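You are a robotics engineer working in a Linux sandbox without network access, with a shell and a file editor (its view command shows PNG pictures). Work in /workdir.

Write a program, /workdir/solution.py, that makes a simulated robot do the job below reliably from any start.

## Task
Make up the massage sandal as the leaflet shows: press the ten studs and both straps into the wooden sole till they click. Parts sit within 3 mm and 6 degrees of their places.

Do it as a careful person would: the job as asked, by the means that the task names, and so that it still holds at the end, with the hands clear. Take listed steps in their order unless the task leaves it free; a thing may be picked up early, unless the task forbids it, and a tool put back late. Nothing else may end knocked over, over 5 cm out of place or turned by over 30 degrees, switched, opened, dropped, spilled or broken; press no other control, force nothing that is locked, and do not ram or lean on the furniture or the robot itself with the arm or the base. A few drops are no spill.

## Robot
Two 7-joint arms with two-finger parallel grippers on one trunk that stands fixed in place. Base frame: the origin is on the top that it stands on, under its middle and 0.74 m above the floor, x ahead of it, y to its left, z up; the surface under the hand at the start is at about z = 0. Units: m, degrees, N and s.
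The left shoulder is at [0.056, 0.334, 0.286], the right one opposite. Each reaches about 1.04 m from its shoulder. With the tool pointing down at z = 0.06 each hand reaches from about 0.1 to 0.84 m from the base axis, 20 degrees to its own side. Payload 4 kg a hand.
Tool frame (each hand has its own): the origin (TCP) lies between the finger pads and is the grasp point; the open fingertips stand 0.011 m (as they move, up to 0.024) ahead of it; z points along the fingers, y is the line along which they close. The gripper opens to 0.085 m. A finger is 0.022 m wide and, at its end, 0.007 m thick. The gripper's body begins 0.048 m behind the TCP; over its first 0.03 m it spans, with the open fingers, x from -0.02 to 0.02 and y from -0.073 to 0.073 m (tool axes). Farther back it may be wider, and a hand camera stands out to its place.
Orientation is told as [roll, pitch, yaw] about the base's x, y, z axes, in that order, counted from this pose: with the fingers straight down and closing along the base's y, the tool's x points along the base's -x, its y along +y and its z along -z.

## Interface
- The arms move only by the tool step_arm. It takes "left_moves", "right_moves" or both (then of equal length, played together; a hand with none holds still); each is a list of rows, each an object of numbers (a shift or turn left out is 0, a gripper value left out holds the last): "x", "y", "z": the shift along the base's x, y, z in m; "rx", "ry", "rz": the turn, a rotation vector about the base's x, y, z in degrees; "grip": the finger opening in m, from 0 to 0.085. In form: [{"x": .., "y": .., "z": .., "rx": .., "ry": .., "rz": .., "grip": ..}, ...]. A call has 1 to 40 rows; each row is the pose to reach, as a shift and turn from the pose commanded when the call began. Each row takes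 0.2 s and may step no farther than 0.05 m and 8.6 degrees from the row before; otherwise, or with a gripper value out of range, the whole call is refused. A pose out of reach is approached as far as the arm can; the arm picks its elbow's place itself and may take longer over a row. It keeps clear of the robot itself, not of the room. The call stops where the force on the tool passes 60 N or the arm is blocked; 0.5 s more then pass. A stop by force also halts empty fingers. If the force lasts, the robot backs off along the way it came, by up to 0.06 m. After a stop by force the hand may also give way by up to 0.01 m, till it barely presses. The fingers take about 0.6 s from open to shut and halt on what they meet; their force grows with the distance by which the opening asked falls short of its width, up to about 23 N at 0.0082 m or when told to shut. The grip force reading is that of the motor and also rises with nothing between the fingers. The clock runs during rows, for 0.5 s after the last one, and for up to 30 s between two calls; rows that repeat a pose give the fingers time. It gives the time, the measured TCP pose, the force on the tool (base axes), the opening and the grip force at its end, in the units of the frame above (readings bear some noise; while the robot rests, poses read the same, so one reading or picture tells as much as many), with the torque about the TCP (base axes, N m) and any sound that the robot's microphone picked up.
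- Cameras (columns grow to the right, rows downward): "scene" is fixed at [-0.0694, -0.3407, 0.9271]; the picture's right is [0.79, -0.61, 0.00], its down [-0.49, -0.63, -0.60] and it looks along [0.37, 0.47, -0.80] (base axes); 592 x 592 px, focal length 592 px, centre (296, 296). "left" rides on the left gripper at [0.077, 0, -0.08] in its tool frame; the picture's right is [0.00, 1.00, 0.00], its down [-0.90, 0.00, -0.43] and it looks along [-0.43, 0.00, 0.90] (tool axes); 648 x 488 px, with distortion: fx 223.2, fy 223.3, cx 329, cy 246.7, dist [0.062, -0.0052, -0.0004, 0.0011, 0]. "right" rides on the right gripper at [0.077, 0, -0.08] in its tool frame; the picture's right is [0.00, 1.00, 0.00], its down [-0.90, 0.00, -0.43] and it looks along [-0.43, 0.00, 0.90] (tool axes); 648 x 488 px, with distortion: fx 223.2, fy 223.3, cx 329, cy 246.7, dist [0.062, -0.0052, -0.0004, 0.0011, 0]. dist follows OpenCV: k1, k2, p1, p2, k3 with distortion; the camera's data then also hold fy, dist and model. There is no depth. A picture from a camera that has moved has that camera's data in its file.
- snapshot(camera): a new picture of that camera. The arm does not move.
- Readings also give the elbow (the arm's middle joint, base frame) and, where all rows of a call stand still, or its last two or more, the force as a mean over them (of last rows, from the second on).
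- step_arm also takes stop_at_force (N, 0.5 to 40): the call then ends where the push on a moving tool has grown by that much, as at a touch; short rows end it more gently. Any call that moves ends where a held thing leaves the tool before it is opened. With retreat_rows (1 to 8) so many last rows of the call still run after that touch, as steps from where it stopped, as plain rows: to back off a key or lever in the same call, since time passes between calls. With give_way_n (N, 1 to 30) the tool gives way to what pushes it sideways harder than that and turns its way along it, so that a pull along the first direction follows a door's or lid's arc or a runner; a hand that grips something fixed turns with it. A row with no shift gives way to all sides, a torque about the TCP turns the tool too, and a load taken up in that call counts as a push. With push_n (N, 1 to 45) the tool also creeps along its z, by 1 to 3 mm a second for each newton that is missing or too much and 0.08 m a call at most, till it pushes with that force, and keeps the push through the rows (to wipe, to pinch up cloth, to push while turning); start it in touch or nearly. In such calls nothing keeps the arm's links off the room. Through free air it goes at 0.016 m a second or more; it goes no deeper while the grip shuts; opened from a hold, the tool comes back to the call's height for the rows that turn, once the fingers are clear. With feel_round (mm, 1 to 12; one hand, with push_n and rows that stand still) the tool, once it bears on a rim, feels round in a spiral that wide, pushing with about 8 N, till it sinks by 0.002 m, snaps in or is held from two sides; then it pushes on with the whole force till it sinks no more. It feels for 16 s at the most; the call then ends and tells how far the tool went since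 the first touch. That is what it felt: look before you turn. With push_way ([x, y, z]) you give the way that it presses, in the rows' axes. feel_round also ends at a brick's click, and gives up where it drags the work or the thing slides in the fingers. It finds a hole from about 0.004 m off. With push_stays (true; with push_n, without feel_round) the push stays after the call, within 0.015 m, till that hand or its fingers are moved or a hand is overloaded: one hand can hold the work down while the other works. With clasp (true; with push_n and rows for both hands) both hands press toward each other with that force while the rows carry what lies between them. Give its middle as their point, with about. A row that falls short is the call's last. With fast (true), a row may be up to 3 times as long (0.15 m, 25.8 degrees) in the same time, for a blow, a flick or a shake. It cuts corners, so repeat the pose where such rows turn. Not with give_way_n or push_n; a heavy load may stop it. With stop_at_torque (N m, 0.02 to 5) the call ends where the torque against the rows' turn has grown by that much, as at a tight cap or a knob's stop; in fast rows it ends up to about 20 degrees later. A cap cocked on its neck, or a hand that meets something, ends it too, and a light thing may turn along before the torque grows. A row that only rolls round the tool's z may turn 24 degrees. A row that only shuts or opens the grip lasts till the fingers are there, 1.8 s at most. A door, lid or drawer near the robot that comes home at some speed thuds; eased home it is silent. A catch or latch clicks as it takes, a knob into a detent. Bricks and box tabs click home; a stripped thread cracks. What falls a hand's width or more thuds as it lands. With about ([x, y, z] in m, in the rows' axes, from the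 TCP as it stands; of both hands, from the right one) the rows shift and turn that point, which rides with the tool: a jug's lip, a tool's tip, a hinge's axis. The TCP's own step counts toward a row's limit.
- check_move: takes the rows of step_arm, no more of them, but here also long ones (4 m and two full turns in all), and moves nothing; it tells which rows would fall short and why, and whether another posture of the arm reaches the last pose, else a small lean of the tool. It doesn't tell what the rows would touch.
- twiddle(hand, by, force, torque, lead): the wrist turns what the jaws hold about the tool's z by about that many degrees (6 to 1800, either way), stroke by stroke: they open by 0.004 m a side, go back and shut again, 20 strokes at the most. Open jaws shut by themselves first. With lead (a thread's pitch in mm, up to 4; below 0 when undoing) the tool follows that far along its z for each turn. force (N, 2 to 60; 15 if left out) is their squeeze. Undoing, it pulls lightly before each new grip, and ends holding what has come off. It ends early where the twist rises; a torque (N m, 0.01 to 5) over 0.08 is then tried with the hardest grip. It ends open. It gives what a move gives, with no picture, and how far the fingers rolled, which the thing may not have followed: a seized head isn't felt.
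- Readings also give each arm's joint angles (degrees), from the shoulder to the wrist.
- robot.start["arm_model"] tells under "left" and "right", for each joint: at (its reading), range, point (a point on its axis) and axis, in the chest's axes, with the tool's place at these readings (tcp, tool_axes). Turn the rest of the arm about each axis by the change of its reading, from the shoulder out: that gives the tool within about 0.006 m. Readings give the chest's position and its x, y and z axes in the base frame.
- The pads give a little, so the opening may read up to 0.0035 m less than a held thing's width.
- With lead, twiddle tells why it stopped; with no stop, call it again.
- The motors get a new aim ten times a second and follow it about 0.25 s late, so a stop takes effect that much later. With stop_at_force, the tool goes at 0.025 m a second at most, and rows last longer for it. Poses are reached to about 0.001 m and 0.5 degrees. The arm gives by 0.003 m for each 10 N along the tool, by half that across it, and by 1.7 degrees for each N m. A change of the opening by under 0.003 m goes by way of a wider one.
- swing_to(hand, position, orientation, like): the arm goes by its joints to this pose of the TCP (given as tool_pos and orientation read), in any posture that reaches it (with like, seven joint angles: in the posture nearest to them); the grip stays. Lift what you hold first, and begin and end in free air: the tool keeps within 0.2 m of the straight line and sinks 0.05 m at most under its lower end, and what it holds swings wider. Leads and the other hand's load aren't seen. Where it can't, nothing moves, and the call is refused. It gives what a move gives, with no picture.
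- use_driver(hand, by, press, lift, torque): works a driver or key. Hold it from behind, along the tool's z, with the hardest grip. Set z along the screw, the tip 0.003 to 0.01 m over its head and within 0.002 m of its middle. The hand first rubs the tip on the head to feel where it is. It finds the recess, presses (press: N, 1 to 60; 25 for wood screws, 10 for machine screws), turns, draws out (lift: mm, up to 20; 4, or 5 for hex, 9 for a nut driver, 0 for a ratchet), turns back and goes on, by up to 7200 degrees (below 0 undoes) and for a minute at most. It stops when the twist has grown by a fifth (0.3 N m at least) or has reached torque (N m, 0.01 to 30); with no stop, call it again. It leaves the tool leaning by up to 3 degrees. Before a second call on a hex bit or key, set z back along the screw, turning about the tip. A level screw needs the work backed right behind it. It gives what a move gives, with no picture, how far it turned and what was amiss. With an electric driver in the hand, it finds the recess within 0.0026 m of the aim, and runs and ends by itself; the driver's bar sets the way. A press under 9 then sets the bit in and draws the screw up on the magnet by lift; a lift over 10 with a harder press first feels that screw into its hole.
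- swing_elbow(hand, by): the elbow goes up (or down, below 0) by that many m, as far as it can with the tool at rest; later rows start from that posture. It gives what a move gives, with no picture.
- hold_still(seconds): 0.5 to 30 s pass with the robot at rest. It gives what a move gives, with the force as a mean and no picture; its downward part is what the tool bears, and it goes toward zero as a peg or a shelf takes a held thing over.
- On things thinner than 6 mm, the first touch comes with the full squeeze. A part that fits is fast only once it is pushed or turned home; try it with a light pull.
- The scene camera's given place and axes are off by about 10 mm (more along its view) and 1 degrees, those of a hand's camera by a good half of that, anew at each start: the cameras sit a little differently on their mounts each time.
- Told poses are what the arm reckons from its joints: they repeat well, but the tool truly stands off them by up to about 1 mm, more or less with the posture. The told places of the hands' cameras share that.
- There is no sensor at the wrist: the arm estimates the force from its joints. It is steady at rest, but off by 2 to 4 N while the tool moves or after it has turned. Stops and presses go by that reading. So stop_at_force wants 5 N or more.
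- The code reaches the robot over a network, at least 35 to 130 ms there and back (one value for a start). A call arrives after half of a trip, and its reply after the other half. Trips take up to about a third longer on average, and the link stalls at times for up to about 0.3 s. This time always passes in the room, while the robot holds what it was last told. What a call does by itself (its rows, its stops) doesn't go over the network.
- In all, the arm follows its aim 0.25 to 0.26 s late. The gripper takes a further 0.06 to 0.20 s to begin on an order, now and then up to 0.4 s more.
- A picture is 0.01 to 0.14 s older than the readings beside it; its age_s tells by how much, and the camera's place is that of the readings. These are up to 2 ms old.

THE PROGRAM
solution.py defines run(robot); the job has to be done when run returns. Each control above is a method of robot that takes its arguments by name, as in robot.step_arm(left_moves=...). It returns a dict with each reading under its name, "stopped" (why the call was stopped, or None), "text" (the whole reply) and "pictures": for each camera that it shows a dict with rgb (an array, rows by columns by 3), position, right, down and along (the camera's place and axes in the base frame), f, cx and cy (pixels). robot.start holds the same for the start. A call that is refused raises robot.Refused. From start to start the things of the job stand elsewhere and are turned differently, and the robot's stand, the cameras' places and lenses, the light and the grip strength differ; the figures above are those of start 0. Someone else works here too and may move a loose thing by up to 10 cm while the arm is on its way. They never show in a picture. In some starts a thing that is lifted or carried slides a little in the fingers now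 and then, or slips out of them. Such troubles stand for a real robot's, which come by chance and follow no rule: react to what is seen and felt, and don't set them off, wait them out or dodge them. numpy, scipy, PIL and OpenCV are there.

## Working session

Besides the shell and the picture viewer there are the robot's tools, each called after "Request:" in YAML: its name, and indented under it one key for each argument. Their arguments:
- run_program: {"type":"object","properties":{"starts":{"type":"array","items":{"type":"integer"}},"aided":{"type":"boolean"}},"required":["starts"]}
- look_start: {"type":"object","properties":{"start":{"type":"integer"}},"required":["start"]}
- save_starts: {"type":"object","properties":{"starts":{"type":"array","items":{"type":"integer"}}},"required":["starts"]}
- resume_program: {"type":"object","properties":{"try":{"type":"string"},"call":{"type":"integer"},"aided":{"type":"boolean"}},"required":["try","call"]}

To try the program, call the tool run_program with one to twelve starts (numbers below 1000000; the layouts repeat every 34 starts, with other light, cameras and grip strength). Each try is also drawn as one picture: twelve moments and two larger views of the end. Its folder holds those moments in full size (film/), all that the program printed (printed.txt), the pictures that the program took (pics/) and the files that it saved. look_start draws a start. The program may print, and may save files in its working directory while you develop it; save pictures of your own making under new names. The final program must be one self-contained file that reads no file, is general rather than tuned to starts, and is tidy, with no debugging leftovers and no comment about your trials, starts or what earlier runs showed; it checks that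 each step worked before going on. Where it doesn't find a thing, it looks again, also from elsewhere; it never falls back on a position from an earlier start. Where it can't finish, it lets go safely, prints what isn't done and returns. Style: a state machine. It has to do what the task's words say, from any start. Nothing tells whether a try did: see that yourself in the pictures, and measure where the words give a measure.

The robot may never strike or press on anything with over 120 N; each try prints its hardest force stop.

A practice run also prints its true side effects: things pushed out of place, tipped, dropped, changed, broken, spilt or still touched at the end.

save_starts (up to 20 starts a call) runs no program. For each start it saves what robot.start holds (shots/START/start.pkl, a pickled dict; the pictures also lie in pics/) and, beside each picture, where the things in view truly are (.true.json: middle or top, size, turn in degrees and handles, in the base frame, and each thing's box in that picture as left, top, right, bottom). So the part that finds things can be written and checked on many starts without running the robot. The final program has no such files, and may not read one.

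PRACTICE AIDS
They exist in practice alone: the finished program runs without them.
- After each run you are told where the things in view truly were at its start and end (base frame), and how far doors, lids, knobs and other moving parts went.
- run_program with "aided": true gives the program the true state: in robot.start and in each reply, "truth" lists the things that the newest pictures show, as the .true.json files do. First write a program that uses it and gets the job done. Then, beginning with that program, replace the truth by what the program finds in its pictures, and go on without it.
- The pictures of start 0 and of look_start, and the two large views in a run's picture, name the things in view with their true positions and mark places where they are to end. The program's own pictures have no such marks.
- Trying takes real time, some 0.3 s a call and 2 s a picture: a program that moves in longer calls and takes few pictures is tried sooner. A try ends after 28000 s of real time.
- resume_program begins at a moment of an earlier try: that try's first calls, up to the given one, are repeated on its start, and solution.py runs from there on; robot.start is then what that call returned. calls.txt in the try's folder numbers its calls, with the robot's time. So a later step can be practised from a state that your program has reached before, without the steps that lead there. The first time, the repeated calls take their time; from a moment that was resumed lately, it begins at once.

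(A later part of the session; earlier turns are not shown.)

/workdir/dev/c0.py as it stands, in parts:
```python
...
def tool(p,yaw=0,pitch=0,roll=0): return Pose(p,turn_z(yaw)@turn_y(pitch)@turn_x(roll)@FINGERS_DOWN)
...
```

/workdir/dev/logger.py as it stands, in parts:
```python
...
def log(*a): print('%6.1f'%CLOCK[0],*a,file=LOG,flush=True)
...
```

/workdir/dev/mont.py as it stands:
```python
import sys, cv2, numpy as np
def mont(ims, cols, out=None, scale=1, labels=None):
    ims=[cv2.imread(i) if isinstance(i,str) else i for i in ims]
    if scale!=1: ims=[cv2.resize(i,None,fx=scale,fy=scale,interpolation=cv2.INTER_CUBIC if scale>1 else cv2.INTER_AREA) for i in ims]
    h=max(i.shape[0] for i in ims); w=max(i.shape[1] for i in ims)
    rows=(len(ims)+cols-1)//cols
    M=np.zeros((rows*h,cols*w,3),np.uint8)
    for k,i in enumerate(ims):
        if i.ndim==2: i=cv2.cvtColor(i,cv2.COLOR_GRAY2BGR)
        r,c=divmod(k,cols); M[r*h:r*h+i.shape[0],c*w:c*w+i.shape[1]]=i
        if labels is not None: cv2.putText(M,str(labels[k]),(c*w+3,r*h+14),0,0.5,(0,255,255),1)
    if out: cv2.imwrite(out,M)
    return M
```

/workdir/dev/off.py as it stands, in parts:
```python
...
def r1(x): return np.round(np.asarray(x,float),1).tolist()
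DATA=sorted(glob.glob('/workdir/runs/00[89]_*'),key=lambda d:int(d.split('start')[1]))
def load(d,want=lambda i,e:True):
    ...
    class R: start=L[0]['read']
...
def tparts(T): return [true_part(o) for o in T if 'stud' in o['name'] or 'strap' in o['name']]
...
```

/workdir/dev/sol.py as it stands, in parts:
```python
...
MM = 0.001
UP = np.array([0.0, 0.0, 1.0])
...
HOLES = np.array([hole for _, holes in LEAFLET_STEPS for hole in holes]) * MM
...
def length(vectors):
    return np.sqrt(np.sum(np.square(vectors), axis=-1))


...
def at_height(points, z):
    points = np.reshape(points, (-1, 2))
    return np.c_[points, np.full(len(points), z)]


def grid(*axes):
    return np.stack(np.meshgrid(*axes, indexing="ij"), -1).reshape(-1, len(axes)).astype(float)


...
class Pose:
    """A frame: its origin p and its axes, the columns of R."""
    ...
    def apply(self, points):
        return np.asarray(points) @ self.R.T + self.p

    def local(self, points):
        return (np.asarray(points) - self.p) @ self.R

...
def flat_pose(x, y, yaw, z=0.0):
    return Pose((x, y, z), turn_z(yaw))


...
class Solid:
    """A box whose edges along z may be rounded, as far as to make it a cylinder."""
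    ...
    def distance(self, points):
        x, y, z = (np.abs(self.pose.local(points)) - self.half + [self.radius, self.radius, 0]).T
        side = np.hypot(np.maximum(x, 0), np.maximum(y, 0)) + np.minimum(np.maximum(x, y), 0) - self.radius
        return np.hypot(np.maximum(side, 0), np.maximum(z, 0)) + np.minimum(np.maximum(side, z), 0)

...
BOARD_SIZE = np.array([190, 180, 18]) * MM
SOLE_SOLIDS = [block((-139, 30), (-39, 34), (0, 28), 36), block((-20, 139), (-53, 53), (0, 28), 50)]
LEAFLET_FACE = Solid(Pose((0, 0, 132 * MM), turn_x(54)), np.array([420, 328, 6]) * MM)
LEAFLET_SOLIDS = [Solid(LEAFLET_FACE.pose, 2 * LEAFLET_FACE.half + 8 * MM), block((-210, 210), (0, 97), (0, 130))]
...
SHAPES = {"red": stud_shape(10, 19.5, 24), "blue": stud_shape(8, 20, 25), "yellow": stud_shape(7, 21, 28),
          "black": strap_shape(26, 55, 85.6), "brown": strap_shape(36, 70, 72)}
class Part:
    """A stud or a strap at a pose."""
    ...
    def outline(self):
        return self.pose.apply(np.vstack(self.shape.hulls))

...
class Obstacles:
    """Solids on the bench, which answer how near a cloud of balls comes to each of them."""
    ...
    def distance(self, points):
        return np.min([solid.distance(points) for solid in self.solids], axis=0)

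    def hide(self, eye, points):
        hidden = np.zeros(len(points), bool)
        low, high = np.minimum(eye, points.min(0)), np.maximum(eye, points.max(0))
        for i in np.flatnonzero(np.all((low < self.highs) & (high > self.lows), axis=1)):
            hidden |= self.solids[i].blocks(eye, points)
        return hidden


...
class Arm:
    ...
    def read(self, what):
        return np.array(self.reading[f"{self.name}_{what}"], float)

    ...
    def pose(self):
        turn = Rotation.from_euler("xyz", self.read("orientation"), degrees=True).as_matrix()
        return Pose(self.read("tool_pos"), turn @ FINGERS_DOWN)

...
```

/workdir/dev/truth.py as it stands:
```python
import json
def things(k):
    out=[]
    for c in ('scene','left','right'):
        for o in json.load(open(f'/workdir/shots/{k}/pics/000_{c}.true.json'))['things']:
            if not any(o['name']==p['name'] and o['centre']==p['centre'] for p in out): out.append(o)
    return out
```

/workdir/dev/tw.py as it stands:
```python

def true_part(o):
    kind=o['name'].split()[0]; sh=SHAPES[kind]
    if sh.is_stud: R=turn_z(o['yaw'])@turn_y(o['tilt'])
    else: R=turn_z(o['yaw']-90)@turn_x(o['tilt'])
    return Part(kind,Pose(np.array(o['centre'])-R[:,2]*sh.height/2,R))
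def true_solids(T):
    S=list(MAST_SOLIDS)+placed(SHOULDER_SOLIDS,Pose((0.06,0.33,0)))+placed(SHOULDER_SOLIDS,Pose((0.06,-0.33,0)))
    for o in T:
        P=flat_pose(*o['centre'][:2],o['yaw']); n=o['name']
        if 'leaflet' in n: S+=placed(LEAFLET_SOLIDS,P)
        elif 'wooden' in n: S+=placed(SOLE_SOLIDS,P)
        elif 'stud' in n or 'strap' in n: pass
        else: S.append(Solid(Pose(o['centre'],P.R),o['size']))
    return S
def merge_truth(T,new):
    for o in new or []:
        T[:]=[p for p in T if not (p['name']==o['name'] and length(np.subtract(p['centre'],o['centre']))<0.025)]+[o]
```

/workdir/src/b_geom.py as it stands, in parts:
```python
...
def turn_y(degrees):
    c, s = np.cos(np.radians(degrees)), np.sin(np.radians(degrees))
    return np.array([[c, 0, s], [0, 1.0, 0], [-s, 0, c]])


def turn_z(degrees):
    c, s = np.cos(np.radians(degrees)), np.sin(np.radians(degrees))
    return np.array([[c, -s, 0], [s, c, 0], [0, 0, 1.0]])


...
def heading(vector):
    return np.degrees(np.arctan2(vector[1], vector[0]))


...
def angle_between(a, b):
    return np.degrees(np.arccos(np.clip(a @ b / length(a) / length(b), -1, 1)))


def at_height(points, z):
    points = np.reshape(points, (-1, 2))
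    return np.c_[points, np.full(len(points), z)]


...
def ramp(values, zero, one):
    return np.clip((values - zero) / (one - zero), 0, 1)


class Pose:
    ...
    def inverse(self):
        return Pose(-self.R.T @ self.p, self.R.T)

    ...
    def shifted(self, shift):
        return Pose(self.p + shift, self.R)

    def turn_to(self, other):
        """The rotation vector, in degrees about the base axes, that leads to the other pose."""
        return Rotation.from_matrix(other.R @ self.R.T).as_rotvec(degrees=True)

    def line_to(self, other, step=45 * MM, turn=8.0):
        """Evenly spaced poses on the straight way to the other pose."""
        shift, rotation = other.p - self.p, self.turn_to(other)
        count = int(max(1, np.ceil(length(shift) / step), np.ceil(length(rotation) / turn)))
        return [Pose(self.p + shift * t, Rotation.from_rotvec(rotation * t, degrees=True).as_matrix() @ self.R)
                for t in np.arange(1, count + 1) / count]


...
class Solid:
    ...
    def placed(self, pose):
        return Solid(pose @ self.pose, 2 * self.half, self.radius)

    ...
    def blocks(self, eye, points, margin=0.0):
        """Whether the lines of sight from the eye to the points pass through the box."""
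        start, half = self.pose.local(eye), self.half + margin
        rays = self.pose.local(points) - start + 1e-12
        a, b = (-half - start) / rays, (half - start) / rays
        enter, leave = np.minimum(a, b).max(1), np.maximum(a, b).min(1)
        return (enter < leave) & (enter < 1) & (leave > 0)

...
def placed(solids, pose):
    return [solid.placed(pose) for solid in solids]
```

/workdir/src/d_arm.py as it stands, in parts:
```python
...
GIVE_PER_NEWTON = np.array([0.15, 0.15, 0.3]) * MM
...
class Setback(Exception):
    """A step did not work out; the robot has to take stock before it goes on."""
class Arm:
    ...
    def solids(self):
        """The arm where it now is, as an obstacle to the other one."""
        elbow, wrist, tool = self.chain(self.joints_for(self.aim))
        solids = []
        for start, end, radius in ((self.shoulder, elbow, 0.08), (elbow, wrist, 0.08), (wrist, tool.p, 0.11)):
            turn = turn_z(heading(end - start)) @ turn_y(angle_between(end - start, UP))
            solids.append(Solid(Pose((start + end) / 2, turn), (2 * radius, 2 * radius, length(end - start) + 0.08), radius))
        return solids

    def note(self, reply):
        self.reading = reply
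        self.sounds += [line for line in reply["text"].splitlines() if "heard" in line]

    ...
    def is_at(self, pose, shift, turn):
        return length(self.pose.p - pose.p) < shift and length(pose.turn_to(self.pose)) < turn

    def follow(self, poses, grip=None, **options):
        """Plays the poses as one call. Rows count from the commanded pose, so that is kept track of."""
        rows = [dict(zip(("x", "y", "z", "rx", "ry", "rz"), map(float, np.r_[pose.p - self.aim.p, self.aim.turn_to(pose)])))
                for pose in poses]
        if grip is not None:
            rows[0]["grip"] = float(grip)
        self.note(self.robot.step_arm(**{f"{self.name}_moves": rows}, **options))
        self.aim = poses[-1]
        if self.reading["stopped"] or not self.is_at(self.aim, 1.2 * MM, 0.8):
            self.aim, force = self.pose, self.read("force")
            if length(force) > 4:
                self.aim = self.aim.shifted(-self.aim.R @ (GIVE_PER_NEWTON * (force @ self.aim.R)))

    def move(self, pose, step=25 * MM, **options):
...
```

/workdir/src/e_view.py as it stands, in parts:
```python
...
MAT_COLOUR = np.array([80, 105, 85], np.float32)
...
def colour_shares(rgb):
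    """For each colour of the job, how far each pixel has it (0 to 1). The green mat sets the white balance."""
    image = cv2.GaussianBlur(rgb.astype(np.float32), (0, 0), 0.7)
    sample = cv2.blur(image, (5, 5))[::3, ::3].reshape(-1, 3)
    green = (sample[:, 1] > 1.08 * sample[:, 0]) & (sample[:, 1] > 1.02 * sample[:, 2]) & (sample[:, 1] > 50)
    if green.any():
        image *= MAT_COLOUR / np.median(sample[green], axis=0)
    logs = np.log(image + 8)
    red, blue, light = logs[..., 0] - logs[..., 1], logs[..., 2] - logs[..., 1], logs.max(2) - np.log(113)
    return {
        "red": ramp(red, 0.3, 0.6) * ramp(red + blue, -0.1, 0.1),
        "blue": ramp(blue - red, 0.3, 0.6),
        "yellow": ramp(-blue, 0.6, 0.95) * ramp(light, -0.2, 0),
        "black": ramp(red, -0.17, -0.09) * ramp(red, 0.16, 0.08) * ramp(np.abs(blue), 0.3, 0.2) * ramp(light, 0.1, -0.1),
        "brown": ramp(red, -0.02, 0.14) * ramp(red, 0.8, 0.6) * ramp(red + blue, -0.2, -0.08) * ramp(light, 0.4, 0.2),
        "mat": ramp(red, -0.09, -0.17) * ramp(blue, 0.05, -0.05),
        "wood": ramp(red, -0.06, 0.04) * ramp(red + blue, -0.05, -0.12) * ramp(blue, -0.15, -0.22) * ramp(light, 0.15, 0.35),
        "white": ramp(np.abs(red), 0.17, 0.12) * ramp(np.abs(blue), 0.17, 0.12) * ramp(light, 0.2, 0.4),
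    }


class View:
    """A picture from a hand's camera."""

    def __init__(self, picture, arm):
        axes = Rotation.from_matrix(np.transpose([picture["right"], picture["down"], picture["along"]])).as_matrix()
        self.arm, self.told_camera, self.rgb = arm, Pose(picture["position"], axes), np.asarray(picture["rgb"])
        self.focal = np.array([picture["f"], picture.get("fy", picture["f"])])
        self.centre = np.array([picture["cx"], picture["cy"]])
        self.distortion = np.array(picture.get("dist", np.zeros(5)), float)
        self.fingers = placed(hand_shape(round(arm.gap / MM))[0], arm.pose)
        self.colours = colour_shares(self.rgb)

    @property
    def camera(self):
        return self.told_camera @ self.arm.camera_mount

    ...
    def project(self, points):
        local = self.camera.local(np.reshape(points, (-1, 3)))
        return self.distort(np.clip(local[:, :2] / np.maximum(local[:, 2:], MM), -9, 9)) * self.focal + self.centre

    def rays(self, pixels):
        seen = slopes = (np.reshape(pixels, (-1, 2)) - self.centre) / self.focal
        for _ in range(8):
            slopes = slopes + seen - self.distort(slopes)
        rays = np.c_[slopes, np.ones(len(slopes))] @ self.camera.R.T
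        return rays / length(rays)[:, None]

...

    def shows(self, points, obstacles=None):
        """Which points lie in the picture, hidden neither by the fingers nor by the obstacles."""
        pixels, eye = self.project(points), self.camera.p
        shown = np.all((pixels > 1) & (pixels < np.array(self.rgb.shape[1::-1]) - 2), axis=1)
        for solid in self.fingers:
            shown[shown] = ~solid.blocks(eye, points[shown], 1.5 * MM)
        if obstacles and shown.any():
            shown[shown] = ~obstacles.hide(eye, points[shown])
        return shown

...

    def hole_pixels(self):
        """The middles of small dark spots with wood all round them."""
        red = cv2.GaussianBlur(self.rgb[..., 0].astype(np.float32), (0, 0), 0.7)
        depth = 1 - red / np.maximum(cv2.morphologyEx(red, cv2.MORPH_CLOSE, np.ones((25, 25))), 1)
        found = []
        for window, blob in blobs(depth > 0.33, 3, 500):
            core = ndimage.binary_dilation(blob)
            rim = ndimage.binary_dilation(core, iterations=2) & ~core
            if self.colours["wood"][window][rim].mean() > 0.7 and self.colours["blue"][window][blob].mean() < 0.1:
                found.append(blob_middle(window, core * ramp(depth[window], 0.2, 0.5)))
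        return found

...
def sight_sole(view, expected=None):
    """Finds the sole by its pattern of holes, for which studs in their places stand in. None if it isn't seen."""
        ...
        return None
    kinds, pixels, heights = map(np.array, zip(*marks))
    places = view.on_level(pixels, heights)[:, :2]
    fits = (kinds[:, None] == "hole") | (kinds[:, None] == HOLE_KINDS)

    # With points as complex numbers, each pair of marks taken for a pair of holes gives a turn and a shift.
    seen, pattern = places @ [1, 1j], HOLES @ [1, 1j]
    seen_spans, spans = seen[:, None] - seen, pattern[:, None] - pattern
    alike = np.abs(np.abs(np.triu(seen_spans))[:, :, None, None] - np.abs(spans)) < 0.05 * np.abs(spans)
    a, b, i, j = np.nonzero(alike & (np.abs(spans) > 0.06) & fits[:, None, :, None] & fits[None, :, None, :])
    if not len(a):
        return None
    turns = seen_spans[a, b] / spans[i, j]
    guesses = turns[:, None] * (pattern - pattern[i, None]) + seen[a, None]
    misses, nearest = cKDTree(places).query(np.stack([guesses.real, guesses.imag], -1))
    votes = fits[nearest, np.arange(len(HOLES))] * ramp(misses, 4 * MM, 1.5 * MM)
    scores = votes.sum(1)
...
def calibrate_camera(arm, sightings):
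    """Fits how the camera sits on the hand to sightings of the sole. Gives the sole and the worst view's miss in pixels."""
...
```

View /workdir/v/a.png

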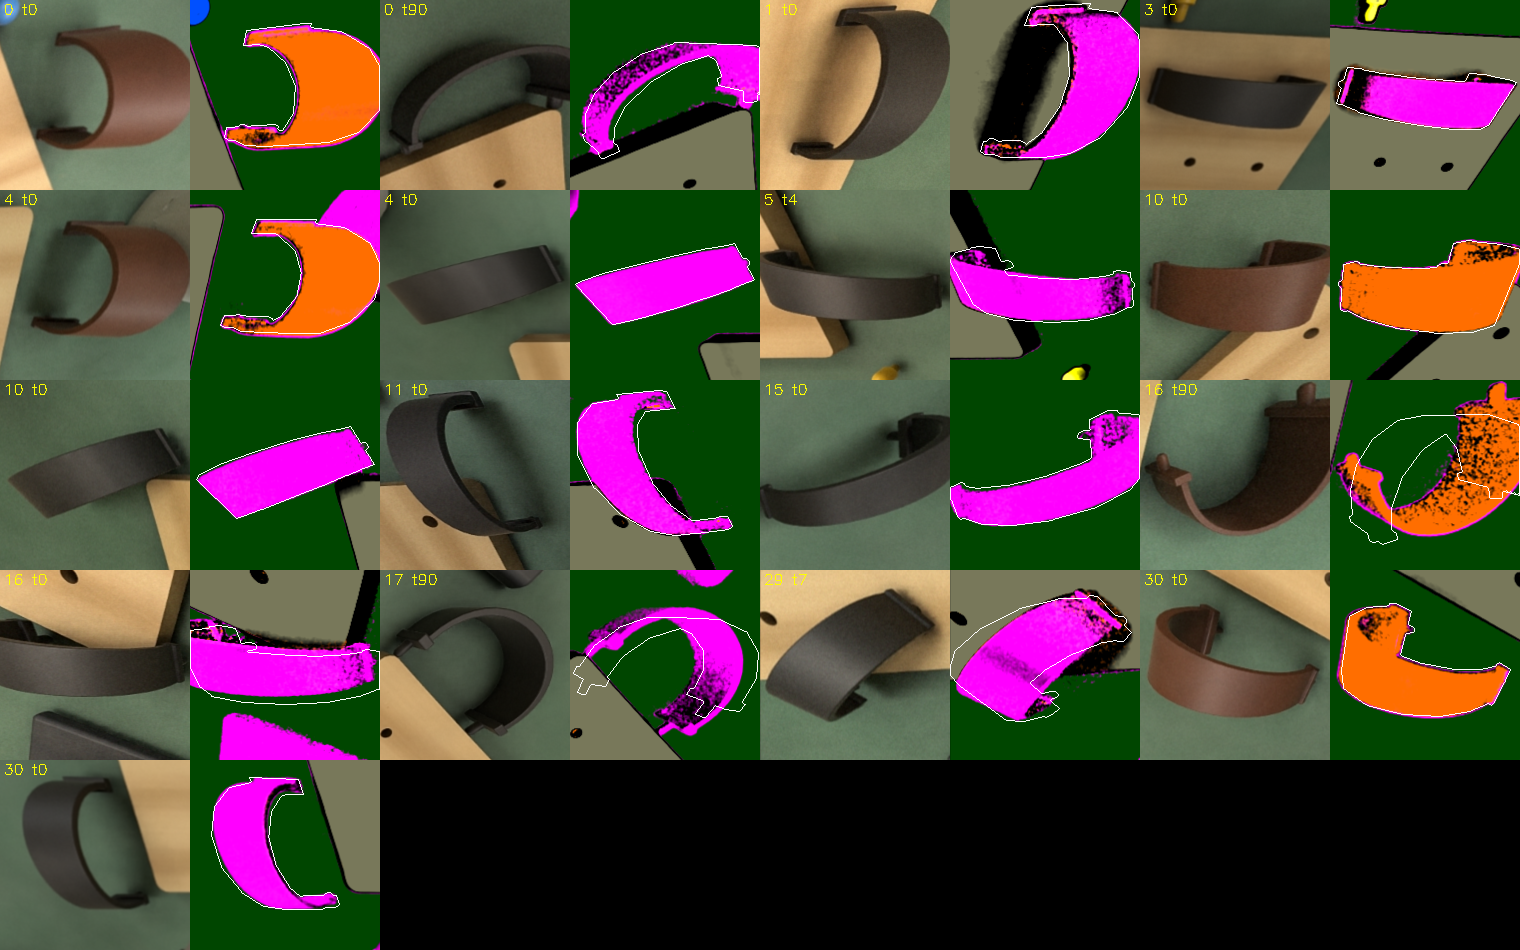

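```bash
cd /workdir && sed -i 's/< 0.05 \* np.abs(spans)/< 0.1 * np.abs(spans)/' src/e_view.py && cat >> dev/off.py <<'E'
def recal(arms,V):
    out={}
    for a in arms.values():
        a.camera_mount=Pose(); S=[sight_sole(v) for v in V if v.arm is a and v.tag=='cal']
        if None in S: print('missed sighting')
        S=[s for s in S if s]
        if S: out[a.name]=calibrate_camera(a,S)
    return out
def fill(v,hulls):
    m=np.zeros(v.rgb.shape[:2],np.uint8)
    for h in hulls: cv2.fillConvexPoly(m,cv2.convexHull(np.round(v.project(h)).astype(np.int32)),1)
    return m
E
cat > /tmp/t3.py <<'E'
exec(open('/workdir/dev/off.py').read())
from collections import defaultdict
D=defaultdict(list); rng=np.random.default_rng(0)
for d in DATA:
    arms,V,T=load(d); recal(arms,V); k=int(d.split('start')[1])
    if k==3: continue
    P=tparts(T); ob=Obstacles(true_solids(T)); allob=Obstacles(ob.solids+[Solid(Pose(p.middle),[p.shape.height*1.4+p.shape.span*.5]*3) for p in P])
    for v in V:
        image=cv2.GaussianBlur(v.rgb.astype(np.float32),(0,0),0.7); s=cv2.blur(image,(5,5))[::3,::3].reshape(-1,3)
        g=(s[:,1]>1.08*s[:,0])&(s[:,1]>1.02*s[:,2])&(s[:,1]>50); image*=MAT_COLOUR/np.median(s[g],0)
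        def add(n,X,o=allob):
            X=X[v.shows(X+0.01*(v.camera.p-X),o)]; uv=np.round(v.project(X)).astype(int); D[n].append(image[uv[:,1],uv[:,0]])
        X=at_height(rng.uniform([0.1,-0.3],[0.55,0.7],(600,2)),0); add('mat',X[allob.distance(X)>0.004],Obstacles([Solid(s.pose,2*s.half+[.01,.01,0]) for s in allob.solids]))
        for o in T:
            Q=flat_pose(*o['centre'][:2],o['yaw'])
            if 'board' in o['name']:
                add('top',Q.apply(at_height(rng.uniform(-.085,.085,(100,2)),0.018)))
                if v.tag!='survey':
                    for a,h in ((0,.095),(90,.09),(180,.095),(270,.09)):
                        F=Q@flat_pose(0,0,a); e=F.local(v.camera.p)
                        if 0.2>e[0]-h>0.07: add('side',F.apply(grid([h],np.linspace(-.07,.07,20),[0.007,0.011])))
            if 'wooden' in o['name']: add('hole',Q.apply(at_height(HOLES,0.028)))
            if 'leaflet' in o['name']: add('leaf',(Q@LEAFLET_FACE.pose).apply(at_height(rng.uniform(-.15,.15,(100,2)),0.008)))
        for p in P:
            if p.tilt<3 and length(p.middle-v.camera.p)<0.3 and v.shows(p.outline[p.outline[:,2]>0.011],ob).all():
                m=cv2.erode(fill(v,[p.pose.apply(h) for h in p.shape.hulls]),np.ones((5,5))); x=image[m>0]; D[p.kind].append(x[rng.permutation(len(x))[:500]])
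D={k:np.vstack(x) for k,x in D.items()}; pickle.dump(D,open('/tmp/col.pkl','wb'))
E
python /tmp/t3.py; cat > /tmp/t4.py <<'E'
import pickle,numpy as np
D=pickle.load(open('/tmp/col.pkl','rb'))
f=lambda x:' '.join('%5.2f'%q for q in np.percentile(x,[3,50,97]))
for k,x in D.items():
    L=np.log(x+8); r=L[:,0]-L[:,1]; b=L[:,2]-L[:,1]; l=L.max(1)-np.log(113)
    for lo,hi in ((-3,-1),(-1,-.5),(-.5,0),(0,.4),(.4,2)):
        m=(l>lo)&(l<=hi)
        if m.mean()>0.01: print('%-6s l<%4.1f %3d%% r'%(k,hi,m.mean()*100),f(r[m]),'| b',f(b[m]),'| r+b',f((r+b)[m]))
E
python /tmp/t4.py
```

```text
mat    l< 0.0  41% r -0.28 -0.25 -0.21 | b -0.22 -0.20 -0.17 | r+b -0.49 -0.44 -0.39
mat    l< 0.4  58% r -0.28 -0.25 -0.23 | b -0.21 -0.19 -0.17 | r+b -0.48 -0.44 -0.40
top    l< 0.4  14% r  0.09  0.13  0.17 | b -0.44 -0.38 -0.32 | r+b -0.29 -0.25 -0.21
top    l< 2.0  84% r  0.05  0.11  0.14 | b -0.40 -0.34 -0.29 | r+b -0.27 -0.24 -0.20
hole   l<-1.0  10% r  0.20  0.36  0.55 | b -0.92 -0.64 -0.30 | r+b -0.49 -0.28  0.07
hole   l<-0.5  51% r  0.15  0.27  0.47 | b -0.91 -0.56 -0.25 | r+b -0.53 -0.28 -0.08
hole   l< 0.0  29% r  0.13  0.25  0.35 | b -0.82 -0.56 -0.33 | r+b -0.50 -0.32 -0.14
hole   l< 0.4   8% r  0.08  0.17  0.24 | b -0.57 -0.42 -0.33 | r+b -0.34 -0.26 -0.19
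hole   l< 2.0   1% r  0.10  0.12  0.16 | b -0.40 -0.31 -0.28 | r+b -0.24 -0.20 -0.16
leaf   l<-0.5   1% r -0.03  0.06  0.29 | b -0.23 -0.14 -0.05 | r+b -0.15 -0.07  0.11
leaf   l< 0.0   3% r -0.05  0.12  0.35 | b -0.42 -0.17 -0.05 | r+b -0.24 -0.10  0.14
leaf   l< 0.4  16% r -0.06  0.05  0.23 | b -0.45 -0.20 -0.06 | r+b -0.28 -0.15 -0.03
leaf   l< 2.0  78% r -0.09 -0.03  0.04 | b -0.19 -0.08 -0.01 | r+b -0.15 -0.11 -0.04
side   l<-0.5   2% r  0.04  0.11  0.17 | b -0.57 -0.43 -0.34 | r+b -0.43 -0.32 -0.25
side   l< 0.0  96% r  0.07  0.12  0.16 | b -0.51 -0.40 -0.34 | r+b -0.38 -0.28 -0.24
side   l< 0.4   1% r  0.09  0.12  0.15 | b -0.44 -0.38 -0.36 | r+b -0.30 -0.27 -0.23
blue   l<-0.5   4% r -0.60 -0.46 -0.26 | b  0.01  0.17  0.28 | r+b -0.40 -0.30 -0.13
blue   l< 0.0  27% r -0.63 -0.53 -0.37 | b  0.11  0.27  0.36 | r+b -0.35 -0.26 -0.17
blue   l< 0.4  37% r -0.61 -0.51 -0.40 | b  0.24  0.33  0.38 | r+b -0.26 -0.19 -0.12
blue   l< 2.0  30% r -0.59 -0.48 -0.32 | b  0.24  0.32  0.37 | r+b -0.24 -0.16 -0.07
yellow l<-0.5   1% r  0.00  0.12  0.22 | b -1.51 -1.09 -0.62 | r+b -1.35 -0.97 -0.58
yellow l< 0.0  16% r  0.01  0.17  0.22 | b -1.62 -1.30 -0.55 | r+b -1.42 -1.13 -0.55
yellow l< 0.4  41% r  0.02  0.17  0.22 | b -1.65 -1.40 -0.60 | r+b -1.47 -1.22 -0.57
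yellow l< 2.0  40% r  0.07  0.16  0.19 | b -1.60 -1.28 -0.79 | r+b -1.43 -1.12 -0.70
red    l< 0.0  21% r  0.52  0.94  1.09 | b -0.32 -0.25 -0.18 | r+b  0.30  0.69  0.87
red    l< 0.4  42% r  0.63  0.97  1.10 | b -0.24 -0.16 -0.07 | r+b  0.51  0.80  0.93
red    l< 2.0  34% r  0.50  0.85  1.10 | b -0.19 -0.09 -0.04 | r+b  0.45  0.76  0.95
brown  l<-1.0   3% r  0.05  0.21  0.33 | b -0.45 -0.33 -0.22 | r+b -0.25 -0.12  0.01
brown  l<-0.5  21% r  0.07  0.29  0.36 | b -0.43 -0.34 -0.17 | r+b -0.21 -0.04  0.04
brown  l< 0.0  68% r  0.14  0.28  0.36 | b -0.37 -0.24 -0.11 | r+b -0.06  0.03  0.09
brown  l< 0.4   5% r  0.11  0.17  0.21 | b -0.17 -0.13 -0.09 | r+b -0.01  0.04  0.07
black  l<-1.0  15% r -0.13 -0.04  0.08 | b -0.31 -0.18 -0.07 | r+b -0.37 -0.20 -0.08
black  l<-0.5  54% r -0.07 -0.01  0.05 | b -0.21 -0.09 -0.02 | r+b -0.21 -0.10 -0.04
black  l< 0.0  30% r -0.06 -0.03 -0.00 | b -0.11 -0.05 -0.01 | r+b -0.16 -0.07 -0.04
```

```bash
cd /workdir && python - <<'E'
s=open('src/e_view.py').read()
a=s.index('    return {\n        "red"'); b=s.index('class View')
s=s[:a]+'''    purple, cool = blue + red, blue - red
    wood = ramp(red, -0.08, 0.02) * ramp(cool, -0.22, -0.34) * ramp(purple, -0.1, -0.17) * ramp(light, -0.7, -0.4)
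    return {
        "red": ramp(red, 0.3, 0.55) * ramp(purple, 0.05, 0.25),
        "blue": ramp(cool, 0.25, 0.55),
        "yellow": ramp(blue, -0.55, -0.8) * ramp(purple, -0.4, -0.55) * ramp(red, 0.34, 0.26),
        "black": (ramp(red, -0.19, -0.11) * ramp(red, 0.15, 0.08) * ramp(cool, -0.45, -0.3)
                  * ramp(purple - 0.12 * light, -0.33, -0.23) * ramp(light, 0.15, -0.05)),
        "brown": (ramp(red, -0.02, 0.12) * ramp(red, 0.65, 0.45)
                  * ramp(purple - 0.06 * light, -0.21, -0.12) * ramp(light, 0.45, 0.25)),
        "mat": ramp(red, -0.11, -0.19) * ramp(cool, 0.4, 0.25),
        "wood": wood,
        "lit wood": wood * ramp(light, 0, 0.25),
        "white": ramp(np.abs(red), 0.17, 0.12) * ramp(np.abs(blue), 0.26, 0.19) * ramp(light, 0.1, 0.3),
    }


'''+s[b:]
a=s.index('    def shows('); b=s.index('    def hole_pixels')
s=s[:a]+'''    def unmasked(self):
        """A coarse copy of the picture that is true where no finger is in the way, and false along its rim."""
        if self.masked_for is not self.arm.camera_mount:
            self.masked_for, eye = self.arm.camera_mount, self.camera.p
            rows, columns = (np.arange(1.5, size + 2, 4) for size in self.rgb.shape[:2])
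            far = eye + self.rays(grid(rows, columns)[:, ::-1])
            blocked = np.any([solid.blocks(eye, far, 2 * MM) for solid in self.fingers], axis=0)
            self.mask = np.pad(~blocked.reshape(len(rows), -1)[1:-1, 1:-1], 1)
        return self.mask

    def cells(self, points, obstacles=None):
        """The row and column at which each point lies, and whether it can be seen there."""
        columns, rows = np.clip(np.rint(self.project(points)), 0, np.array(self.rgb.shape[1::-1]) - 1).astype(int).T
        shown = self.unmasked()[rows // 4, columns // 4]
        if obstacles and shown.any():
            shown[shown] = ~obstacles.hide(self.camera.p, points[shown])
        return rows, columns, shown

    def shows(self, points, obstacles=None):
        return self.cells(np.reshape(points, (-1, 3)), obstacles)[2]

'''+s[b:]
s=s.replace('''        self.colours = colour_shares(self.rgb)
''','''        self.colours = colour_shares(self.rgb)
        self.mask = self.masked_for = None
''')
open('src/e_view.py','w').write(s)
s=open('src/b_geom.py').read()
s=s.replace('''def at_height(''','''def facing(direction):
    """A turn that takes the z axis to the direction."""
    return turn_z(heading(direction)) @ turn_y(angle_between(direction, UP))


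def at_height(''')
s=s.replace('''    def turn_to(self''','''    def turned(self, degrees, about):
        """The pose after a turn, given as a rotation vector, about a point."""
        turn = Rotation.from_rotvec(degrees, degrees=True).as_matrix()
        return Pose(about + turn @ (self.p - about), turn @ self.R)

    def turn_to(self''')
s=s.replace('''        return [Pose(self.p + shift * t, Rotation.from_rotvec(rotation * t, degrees=True).as_matrix() @ self.R)
                for t in np.arange(1, count + 1) / count]''','''        return [self.turned(rotation * t, self.p).shifted(shift * t) for t in np.arange(1, count + 1) / count]''')
open('src/b_geom.py','w').write(s)
s=open('src/d_arm.py').read()
s=s.replace('''        solids = []
        for start, end, radius in ((self.shoulder, elbow, 0.08), (elbow, wrist, 0.08), (wrist, tool.p, 0.11)):
            turn = turn_z(heading(end - start)) @ turn_y(angle_between(end - start, UP))
            solids.append(Solid(Pose((start + end) / 2, turn), (2 * radius, 2 * radius, length(end - start) + 0.08), radius))
        return solids
''','''        return [Solid(Pose((start + end) / 2, facing(end - start)), (width, width, length(end - start) + 0.08), width / 2)
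                for start, end, width in ((self.shoulder, elbow, 0.16), (elbow, wrist, 0.16), (wrist, tool.p, 0.22))]
''')
s=s.replace('''        self.note(self.robot.step_arm(**{f"{self.name}_moves": rows}, **options))
        self.aim = poses[-1]
        if self.reading["stopped"] or not self.is_at(self.aim, 1.2 * MM, 0.8):
            self.aim, force = self.pose, self.read("force")
            if length(force) > 4:
                self.aim = self.aim.shifted(-self.aim.R @ (GIVE_PER_NEWTON * (force @ self.aim.R)))
''','''        force_before = self.read("force")
        self.note(self.robot.step_arm(**{f"{self.name}_moves": rows}, **options))
        self.aim = poses[-1] if self.is_at(poses[-1], 1.6 * MM, 0.9) else self.pose
        if self.reading["stopped"] or "push_n" in options:
            push = (self.read("force") - force_before) @ self.pose.R
            self.aim = self.pose @ Pose(-GIVE_PER_NEWTON * push)
''')
open('src/d_arm.py','w').write(s)
E
cat > src/f_find.py <<'E'


# ------------------------------------------------------------------------------------ finding the large things

CELL = 4 * MM
BENCH_XS, BENCH_YS = np.arange(0, 0.72, CELL), np.arange(-0.56, 0.84, CELL)
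BENCH, BENCH_SHAPE = grid(BENCH_XS, BENCH_YS), (len(BENCH_XS), len(BENCH_YS))
CLUTTER_HEIGHT = 0.19


def tally(views, colours, points, obstacles=None):
    """For each point: in how many of the views it has each of the colours, and in how many it is seen at all."""
    sums, count = np.zeros((len(colours), len(points))), np.zeros(len(points))
    for view in views:
        rows, columns, shown = view.cells(points, obstacles)
        sums += [view.colours[colour][rows, columns] * shown for colour in colours]
        count += shown
    return sums, count


def bench_rectangles(mask, narrowest):
    """Rectangles round the patches of a bench map that are at least so wide, largest first: middle, size and yaw."""
    kernel = cv2.getStructuringElement(cv2.MORPH_ELLIPSE, (int(narrowest / CELL) | 1,) * 2)
    labels, count = ndimage.label(cv2.morphologyEx(mask.reshape(BENCH_SHAPE).astype(np.uint8), cv2.MORPH_OPEN, kernel))
    patches = sorted((BENCH[labels.ravel() == label + 1] for label in range(count)), key=len, reverse=True)
    return [cv2.minAreaRect(patch.astype(np.float32)) for patch in patches]


def fit_face(views, colour, solid, guess, reach):
    """Slides and turns a solid on the bench till the colour ends at the edges of its top. Gives the contrast and pose."""
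    probes, signs = [], []
    for axis, end, along, inset in product((0, 1), (-1, 1), np.linspace(-0.85, 0.85, 6), (-1.5, -0.5, 0.5, 1.5)):
        edge = np.r_[np.roll([end, along], axis), 1] * solid.half
        probes.append((edge, np.r_[np.roll([-end * inset, 0], axis), 0]))
        signs.append(np.sign(inset))
    edges, inward = np.transpose(probes, (1, 0, 2))
    best, signs = np.array(guess, float), np.array(signs)
    for step in np.geomspace(reach, 0.7 * MM, 12):
        points = solid.pose.apply(edges + inward * max(step, 3 * MM))
        tries = best + grid(*[[0, -1, 1]] * 3) * [step, step, np.degrees(step / solid.half[0])]
        sums, count = tally(views, [colour], np.vstack([flat_pose(*pose).apply(points) for pose in tries]))
        contrasts = 2 * (((sums[0] + 0.1) / (count + 0.2)).reshape(len(tries), -1) * signs).mean(1)
        best = tries[contrasts.argmax()]
    return contrasts.max(), flat_pose(*best)


def find_leaflet(views, obstacles):
    sums, count = tally(views, ["white"], at_height(BENCH, LEAFLET_FACE.pose.p[2] / 2), obstacles)
    white = ndimage.uniform_filter((sums[0] / (count + 0.5)).reshape(BENCH_SHAPE), 9) > 0.55
    fits = [fit_face(views, "white", LEAFLET_FACE, (*middle, yaw), 40 * MM)
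            for middle, _, _ in bench_rectangles(white, 50 * MM)[:2] for yaw in (-110, -90, -70)]
    contrast, pose = max(fits, key=lambda fit: fit[0], default=(0, None))
    return placed(LEAFLET_SOLIDS, pose) if contrast > 0.25 else []


def find_boards(views, obstacles):
    board, tops = Solid(Pose(UP * BOARD_SIZE / 2), BOARD_SIZE, 8 * MM), at_height(BENCH, BOARD_SIZE[2])
    sums, count = tally(views, ["lit wood"], tops, obstacles)
    boards = []
    for middle, size, yaw in bench_rectangles(ndimage.binary_closing((sums[0] > 0.55 * count).reshape(BENCH_SHAPE), iterations=2), 50 * MM):
        if min(size) > 0.6 * BOARD_SIZE[1]:
            contrast, pose = max((fit_face(views, "lit wood", board, (*middle, yaw + turn), 15 * MM) for turn in (0, 90)),
                                 key=lambda fit: fit[0])
            if contrast > 0.5:
                boards.append(board.placed(pose))
    return boards


def find_mat_and_clutter(views, obstacles):
    """The bench cells within the mat's outline, and tall boxes round whatever else covers much of it."""
    floor = at_height(BENCH, 0)
    sums, count = tally(views, ["mat"], floor, obstacles)
    bare = ndimage.binary_opening((sums[0] > 0.7).reshape(BENCH_SHAPE), iterations=5)
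    if not bare.any():
        raise Setback("the mat is not in sight")
    mat = cv2.fillConvexPoly(np.zeros(BENCH_SHAPE, np.uint8), cv2.convexHull(cv2.findNonZero(bare.astype(np.uint8))), 1)
    mat = ndimage.binary_erosion(mat, iterations=2).ravel()
    covered = mat & (count > 1) & (sums[0] < 0.5)
    return mat, [Solid(flat_pose(*middle, yaw, CLUTTER_HEIGHT / 2), (*np.add(size, 14 * MM), CLUTTER_HEIGHT))
                 for middle, size, yaw in bench_rectangles(covered, 50 * MM)]


# ------------------------------------------------------------------------------------ finding the parts

class Patch:
    """What a view shows of one colour round a point, redrawn square to the line of sight."""
    SIZE, FINE = 64, 4

    def __init__(self, view, kind, point, in_front, lookalikes):
        eye = view.camera.p
        self.frame, self.range = Pose(eye, facing(point - eye)), length(point - eye)
        self.cell = (0.9 if SHAPES[kind].is_stud else 2.4) * MM
        steps = (np.arange(self.SIZE) - (self.SIZE - 1) / 2) * self.cell
        points = self.frame.apply(at_height(grid(steps, steps)[:, ::-1], self.range))
        usable = view.shows(points, in_front) & ~lookalikes.hide(eye, 2 * points - eye)
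        self.usable = usable.reshape(self.SIZE, -1).astype(np.float32)
        seen = ndimage.map_coordinates(view.colours[kind], view.project(points).T[::-1], order=1)
        self.seen = seen.reshape(self.SIZE, -1) * self.usable

    def draw(self, part):
        """The part's silhouette, as far as it would be seen."""
        canvas, pose = np.zeros((self.SIZE * self.FINE,) * 2, np.float32), self.frame.inverse() @ part.pose
        for hull in part.shape.hulls:
            points = pose.apply(hull)
            pixels = (points[:, :2] / points[:, 2:] * self.range / self.cell + self.SIZE / 2) * self.FINE - 0.5
            cv2.fillConvexPoly(canvas, cv2.convexHull(np.rint(pixels * 16).astype(np.int32)), 1.0, shift=4)
        return cv2.resize(canvas, (self.SIZE,) * 2, interpolation=cv2.INTER_AREA) * self.usable

    def misses(self, part, blur=1.0):
        return cv2.GaussianBlur(self.draw(part) - self.seen, (0, 0), blur).ravel()

    def offset(self, part):
        """The shift across the line of sight that lays the part best on what is seen."""
        reach = self.SIZE // 5
        overlap = cv2.matchTemplate(np.pad(self.seen - 0.5 * self.usable, reach), self.draw(part), cv2.TM_CCORR)
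        return (np.array(cv2.minMaxLoc(overlap)[3]) - reach) * self.cell

    def overlap(self, part):
        """The area that the part shares with what is seen, and the area of both together close round it."""
        drawn = self.draw(part)
        near = self.seen * cv2.dilate(drawn, np.ones((9, 9)))
        return np.array([np.minimum(drawn, near).sum(), np.maximum(drawn, near).sum()])


def likeness(part, patches):
    shared, together = sum(patch.overlap(part) for patch in patches)
    return shared / (together + 10)


def mismatch(part, patches):
    return sum(np.square(patch.misses(part)).sum() for patch in patches)


def refine_part(part, patches, freedoms=range(6), blurs=(3, 3, 2, 2, 1, 1, 1, 1)):
    """Moves the part (along x, y, z and about x, y, z, as far as these are free) till its silhouettes fit."""
    units = np.diag([patches[0].cell / 2] * 3 + [4 if part.shape.is_stud else 2] * 3)[list(freedoms)]

    def moved(change):
        return Part(part.kind, part.pose.turned(change[3:], part.middle).shifted(change[:3]))

    def misses(change):
        trial = moved(change)
        return np.concatenate([patch.misses(trial, blur) for patch in patches])

    for blur in blurs:
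        slopes = np.array([misses(unit) - misses(-unit) for unit in units], float) / 2
        normal = slopes @ slopes.T
        damping = (0.002 * normal.trace() + 1e-6) * np.eye(len(units))
        part = moved(np.clip(np.linalg.solve(normal + damping, -slopes @ misses(np.zeros(6))), -5, 5) @ units)
    return part


def fit_part(kind, point, patches):
    """The pose of a part near the point, from all the ways it may rest."""
    shape, across = SHAPES[kind], np.vstack([patch.frame.R.T[:2] for patch in patches])
    finalists = []
    for rest in shape.rests:
        guesses = []
        for yaw in [0] if shape.is_stud and abs(rest[2, 2]) > 0.9 else range(0, 360, 20):
            turn = turn_z(yaw) @ rest
            part = Part(kind, Pose(point - turn[:, 2] * shape.height / 2, turn))
            shift = np.linalg.lstsq(across, np.concatenate([patch.offset(part) for patch in patches]), rcond=0.1)[0]
            guesses.append(Part(kind, part.pose.shifted(shift)))
        finalists += [refine_part(part, patches) for part in sorted(guesses, key=lambda part: mismatch(part, patches))[:2]]
    return min(finalists, key=lambda part: mismatch(part, patches))


def likely_spots(views, mat, obstacles):
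    """For each kind, the points above the mat at which most views show its colour, best first."""
    levels = np.arange(8, 66, 8) * MM
    votes = np.zeros((len(SHAPES), len(levels), len(BENCH)))
    for level, z in enumerate(levels):
        sums, count = tally(views, list(SHAPES), at_height(BENCH, z))
        cells = np.flatnonzero(mat & (sums.max(0) > 1))
        if len(cells):
            sums, count = tally(views, list(SHAPES), at_height(BENCH[cells], z), obstacles)
            votes[:, level, cells] = ramp(sums / (count + 0.7), 0.35, 0.8)
    spots = {}
    for (kind, shape), kind_votes in zip(SHAPES.items(), votes):
        spread = 1.2 if shape.is_stud else 8
        heap = ndimage.gaussian_filter(kind_votes.sum(0).reshape(BENCH_SHAPE), spread)
        peaks = np.flatnonzero((heap == ndimage.maximum_filter(heap, 5)) & (heap > 0.06))
        spots[kind] = []
        for peak in peaks[np.argsort(-heap.flat[peaks])]:
            weights = kind_votes * (length(BENCH - BENCH[peak]) < (14 if shape.is_stud else 65) * MM)
            spots[kind].append(np.r_[weights.sum(0) @ BENCH, weights.sum(1) @ levels] / weights.sum())
    return spots
E
cat > /tmp/t5.py <<'E'
exec(open('/workdir/dev/off.py').read())
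for d in DATA[int(sys.argv[1])::2]:
    arms,V,T=load(d,lambda i,e:e['tag'] in('survey','cal')); cal=recal(arms,V); k=int(d.split('start')[1]); V=[v for v in V if v.tag=='survey']; t=time.time()
    S=[sight_sole(v) for v in V]; n=[len(s.holes) if s else 0 for s in S]; S=[s for s in S if s]
    sole=min(S,key=lambda s:length(s.view.camera.p-s.sole.p)).sole
    out=[k,'sole',n,r1(max(length(s.sole.p-cal['left'][0].p) for s in S)*1000)]
    fixed=true_solids([]); leaf=find_leaflet(V,Obstacles(fixed))
    def err(s,name):
        o=min([o for o in T if name in o['name']],key=lambda o:length(s.pose.p-o['centre'])); return r1(np.r_[(s.pose.p-o['centre'])[:2]*1000,(heading(s.pose.R[:,0])-o['yaw']+90)%180-90])
    out+=['leaf',leaf and err(leaf[0],'leaflet')]
    so=placed(SOLE_SOLIDS,sole); B=find_boards(V,Obstacles(fixed+leaf+so)); out+=['boards',[err(b,'board') for b in B]]
    mat,cl=find_mat_and_clutter(V,Obstacles(fixed+leaf+so+B)); out+=['clutter',[(err(c,'shoe'),r1(c.half*2000)) for c in cl],'t',r1(time.time()-t)]
    ob=Obstacles(fixed+leaf+so+B+cl); spots=likely_spots(V,mat,ob); P=tparts(T)
    out+=['\n   ',{kk:[round(min(length(s-p.middle) for p in P if p.kind==kk)*1000) for s in ss] for kk,ss in spots.items()},r1(time.time()-t)]
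    print(*out)
E
export OMP_NUM_THREADS=1 OPENBLAS_NUM_THREADS=1; python /tmp/t5.py 0 > /tmp/o0 2>&1 & python /tmp/t5.py 1 >/tmp/o1 2>&1; wait; cat /tmp/o0 /tmp/o1
```

```text
0 sole [0, 12, 14, 12, 0, 14, 14, 14, 0, 0] 1.2 leaf [3.2, 2.2, 0.0] boards [[0.3, 1.0, -0.4], [0.8, 1.8, -0.4]] clutter [([100.0, -2.0, 0.0], [130.0, 82.0, 190.0]), ([-343.0, 1139.0, -45.0], [79.1, 70.6, 190.0]), ([92.0, -116.0, -45.0], [62.1, 62.1, 190.0])] t 3.0 
    {'red': [5, 5, 4, 569, 602, 686, 346, 544, 524], 'blue': [5, 5, 377, 5, 2, 363, 332, 246], 'yellow': [2, 1, 1, 322], 'black': [133, 344, 432, 180, 269, 350, 332, 972, 627, 1029, 961, 820], 'brown': [7, 565, 352, 907]} 5.7
3 sole [8, 14, 14, 14, 0, 13, 13, 14, 0, 0] 3.0 leaf [] boards [[0.3, -0.3, 0.1], [1.3, -0.7, -0.4]] clutter [([131.3, 514.8, -3.6], [435.7, 282.4, 190.0]), ([90.0, -2.0, 0.0], [130.0, 90.0, 190.0]), ([-300.0, 1138.0, -45.0], [73.4, 67.7, 190.0])] t 3.3 
    {'red': [7, 6, 5, 463, 560, 570], 'blue': [6, 6, 5, 4, 361, 385, 383, 389, 317, 305], 'yellow': [2, 2, 4], 'black': [209, 14, 389, 280, 380, 317, 396, 206, 845, 529, 1042, 195, 939], 'brown': [5, 705, 541]} 5.5
5 sole [0, 0, 13, 0, 0, 14, 14, 14, 0, 0] 1.7 leaf [-3.0, -13.2, 0.7] boards [[0.8, 0.1, 0.0], [-0.3, 0.0, -0.1]] clutter [([-102.0, -158.0, 0.0], [142.0, 78.0, 190.0]), ([-96.0, -2.0, -90.0], [74.0, 134.0, 190.0]), ([143.0, -125.0, -45.0], [84.7, 70.6, 190.0])] t 2.8 
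    {'red': [4, 4, 3], 'blue': [433, 5, 4, 5, 5], 'yellow': [2, 1, 1], 'black': [175, 9, 361, 381, 578, 420, 945, 976, 396, 850, 400, 465], 'brown': [6, 864, 507]} 4.7
11 sole [8, 14, 14, 14, 0, 14, 14, 14, 0, 0] 3.1 leaf [] boards [[-1.0, 0.9, 0.2], [-1.0, -0.5, 0.0]] clutter [([90.0, 426.0, 0.0], [434.0, 202.0, 190.0]), ([72.0, -4.0, -90.0], [134.0, 126.0, 190.0]), ([222.0, 332.0, -90.0], [90.0, 174.0, 190.0]), ([90.0, -130.0, 0.0], [98.0, 90.0, 190.0]), ([-313.0, 1137.0, -45.0], [64.9, 62.1, 190.0])] t 3.2 
    {'red': [5, 5, 5, 419, 401, 387, 366], 'blue': [6, 5, 5, 4], 'yellow': [3, 3, 2, 448], 'black': [363, 12, 789, 133, 249, 894, 416, 409], 'brown': [3, 868]} 5.0
16 sole [0, 12, 14, 8, 0, 14, 14, 14, 0, 0] 2.6 leaf [] boards [[0.8, -0.1, 0.0], [-0.7, -0.8, 0.1]] clutter [([104.0, 536.0, -90.0], [226.0, 434.0, 190.0]), ([-146.0, 1134.0, -90.0], [102.0, 62.0, 190.0]), ([139.0, -125.0, -45.0], [84.7, 70.6, 190.0]), ([-110.0, -120.0, -45.0], [62.1, 62.1, 190.0])] t 2.5 
    {'red': [3, 5, 5, 381, 313, 337, 323, 338, 390], 'blue': [384, 4, 406, 4, 5, 5, 317], 'yellow': [2, 2, 1, 283], 'black': [172, 98, 298, 337, 374, 301, 344, 731, 835, 451, 1001, 215, 599, 326], 'brown': [12, 1060, 287, 908, 971, 279]} 5.2
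29 sole [0, 0, 14, 9, 0, 14, 14, 14, 0, 0] 2.4 leaf [] boards [[0.8, -1.0, 0.0], [-0.9, -0.3, -0.3]] clutter [([113.2, 552.5, -4.0], [436.8, 213.3, 190.0]), ([-114.0, -158.0, 0.0], [142.0, 62.0, 190.0]), ([148.0, -126.0, -45.0], [73.4, 67.7, 190.0])] t 2.6 
    {'red': [5, 3, 4, 454], 'blue': [616, 634, 5, 4, 3, 5, 548], 'yellow': [2, 2, 2, 279], 'black': [130, 223, 10, 300, 324, 816, 264, 283, 362, 570, 975, 398, 384], 'brown': [8, 893, 1059, 992]} 4.6
1 sole [0, 0, 13, 0, 0, 13, 14, 14, 0, 0] 1.5 leaf [1.6, 2.2, 0.0] boards [[-0.3, -0.8, 0.0], [0.2, 0.2, 0.0]] clutter [([-275.0, -256.0, -88.0], [106.0, 62.0, 190.0]), ([146.0, -124.0, -45.0], [79.1, 67.7, 190.0])] t 2.7 
    {'red': [5, 4, 4, 584, 608, 607, 100, 607], 'blue': [5, 5, 4, 3, 570, 486, 583, 575, 568], 'yellow': [2, 1, 1, 228], 'black': [153, 256, 318, 13, 378, 300, 342, 264, 970, 447, 522, 343, 827], 'brown': [7, 593, 1070, 981, 319]} 4.7
4 sole [0, 12, 14, 12, 0, 14, 14, 14, 0, 0] 3.3 leaf [1.9, 4.2, 0.6] boards [[0.2, 1.0, 0.0], [-0.5, 1.7, -0.4]] clutter [([108.0, -6.0, 0.0], [122.0, 62.0, 190.0]), ([-300.0, 1138.0, -45.0], [73.4, 67.7, 190.0])] t 2.9 
    {'red': [6, 4, 5, 102, 103], 'blue': [441, 6, 6, 6, 6, 359], 'yellow': [1, 2, 2], 'black': [228, 328, 11, 506, 269, 325, 563, 239, 522, 515, 432, 997, 967], 'brown': [7, 569]} 4.9
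10 sole [0, 14, 14, 14, 0, 14, 14, 14, 10, 0] 3.5 leaf [] boards [[-0.0, -2.2, 0.4], [-1.2, -1.3, 0.1]] clutter [([140.1, 424.5, -3.9], [429.8, 263.5, 190.0]), ([80.0, -2.0, 0.0], [122.0, 110.0, 190.0]), ([75.9, -117.0, -82.9], [111.7, 79.5, 190.0]), ([-294.0, 1140.0, -45.0], [79.1, 67.7, 190.0])] t 2.6 
    {'red': [8, 4, 4, 380, 438, 466, 401, 416], 'blue': [7, 6, 566, 4, 4, 564, 513], 'yellow': [3, 5, 6], 'black': [264, 13, 244, 265, 284, 1060, 591, 350], 'brown': [6, 758, 688]} 4.4
15 sole [0, 14, 13, 14, 0, 14, 14, 14, 0, 0] 2.1 leaf [2.0, 10.1, 0.3] boards [[0.1, -0.5, -0.4], [0.0, 0.5, 0.0]] clutter [([145.0, -125.0, -45.0], [76.2, 67.7, 190.0]), ([-162.0, 1134.0, -45.0], [59.3, 59.3, 190.0])] t 2.7 
    {'red': [5, 4, 4, 544, 522, 547, 542, 144, 151, 105], 'blue': [369, 4, 4, 5, 3, 274], 'yellow': [2, 1, 4, 176], 'black': [422, 525, 10, 515, 117, 756, 603, 424, 362, 747, 451, 277, 700, 425], 'brown': [6, 952, 576, 301]} 5.0
17 sole [9, 14, 13, 14, 0, 14, 14, 14, 0, 0] 5.6 leaf [4.6, -2.3, 0.0] boards [[0.9, -0.0, 0.4], [1.2, 1.0, -0.7]] clutter [([115.0, -129.0, -45.0], [101.7, 81.9, 190.0]), ([112.0, -28.0, -90.0], [66.0, 82.0, 190.0])] t 2.7 
    {'red': [7, 5, 5, 534, 557, 418, 576, 585], 'blue': [550, 4, 5, 4, 2, 472, 555, 557], 'yellow': [3, 2, 4, 484], 'black': [81, 199, 248, 354, 294, 297, 245, 1024, 590, 1040, 315, 403], 'brown': [3, 754, 322, 587]} 4.7
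30 sole [9, 14, 13, 14, 0, 11, 12, 13, 0, 0] 3.0 leaf [2.5, -0.0, 0.2] boards [[1.0, 1.6, 0.1], [0.0, 0.1, 0.1]] clutter [([-94.0, -156.0, 0.0], [146.0, 78.0, 190.0]), ([-94.0, -2.0, 0.0], [134.0, 70.0, 190.0])] t 3.4 
    {'red': [4, 5, 1, 338, 225], 'blue': [619, 624, 5, 592, 4, 4, 4, 529], 'yellow': [2, 2, 2], 'black': [335, 293, 9, 325, 210, 181, 511, 961, 960, 488, 909, 445], 'brown': [6, 1049, 262, 619, 1101]} 6.0
```

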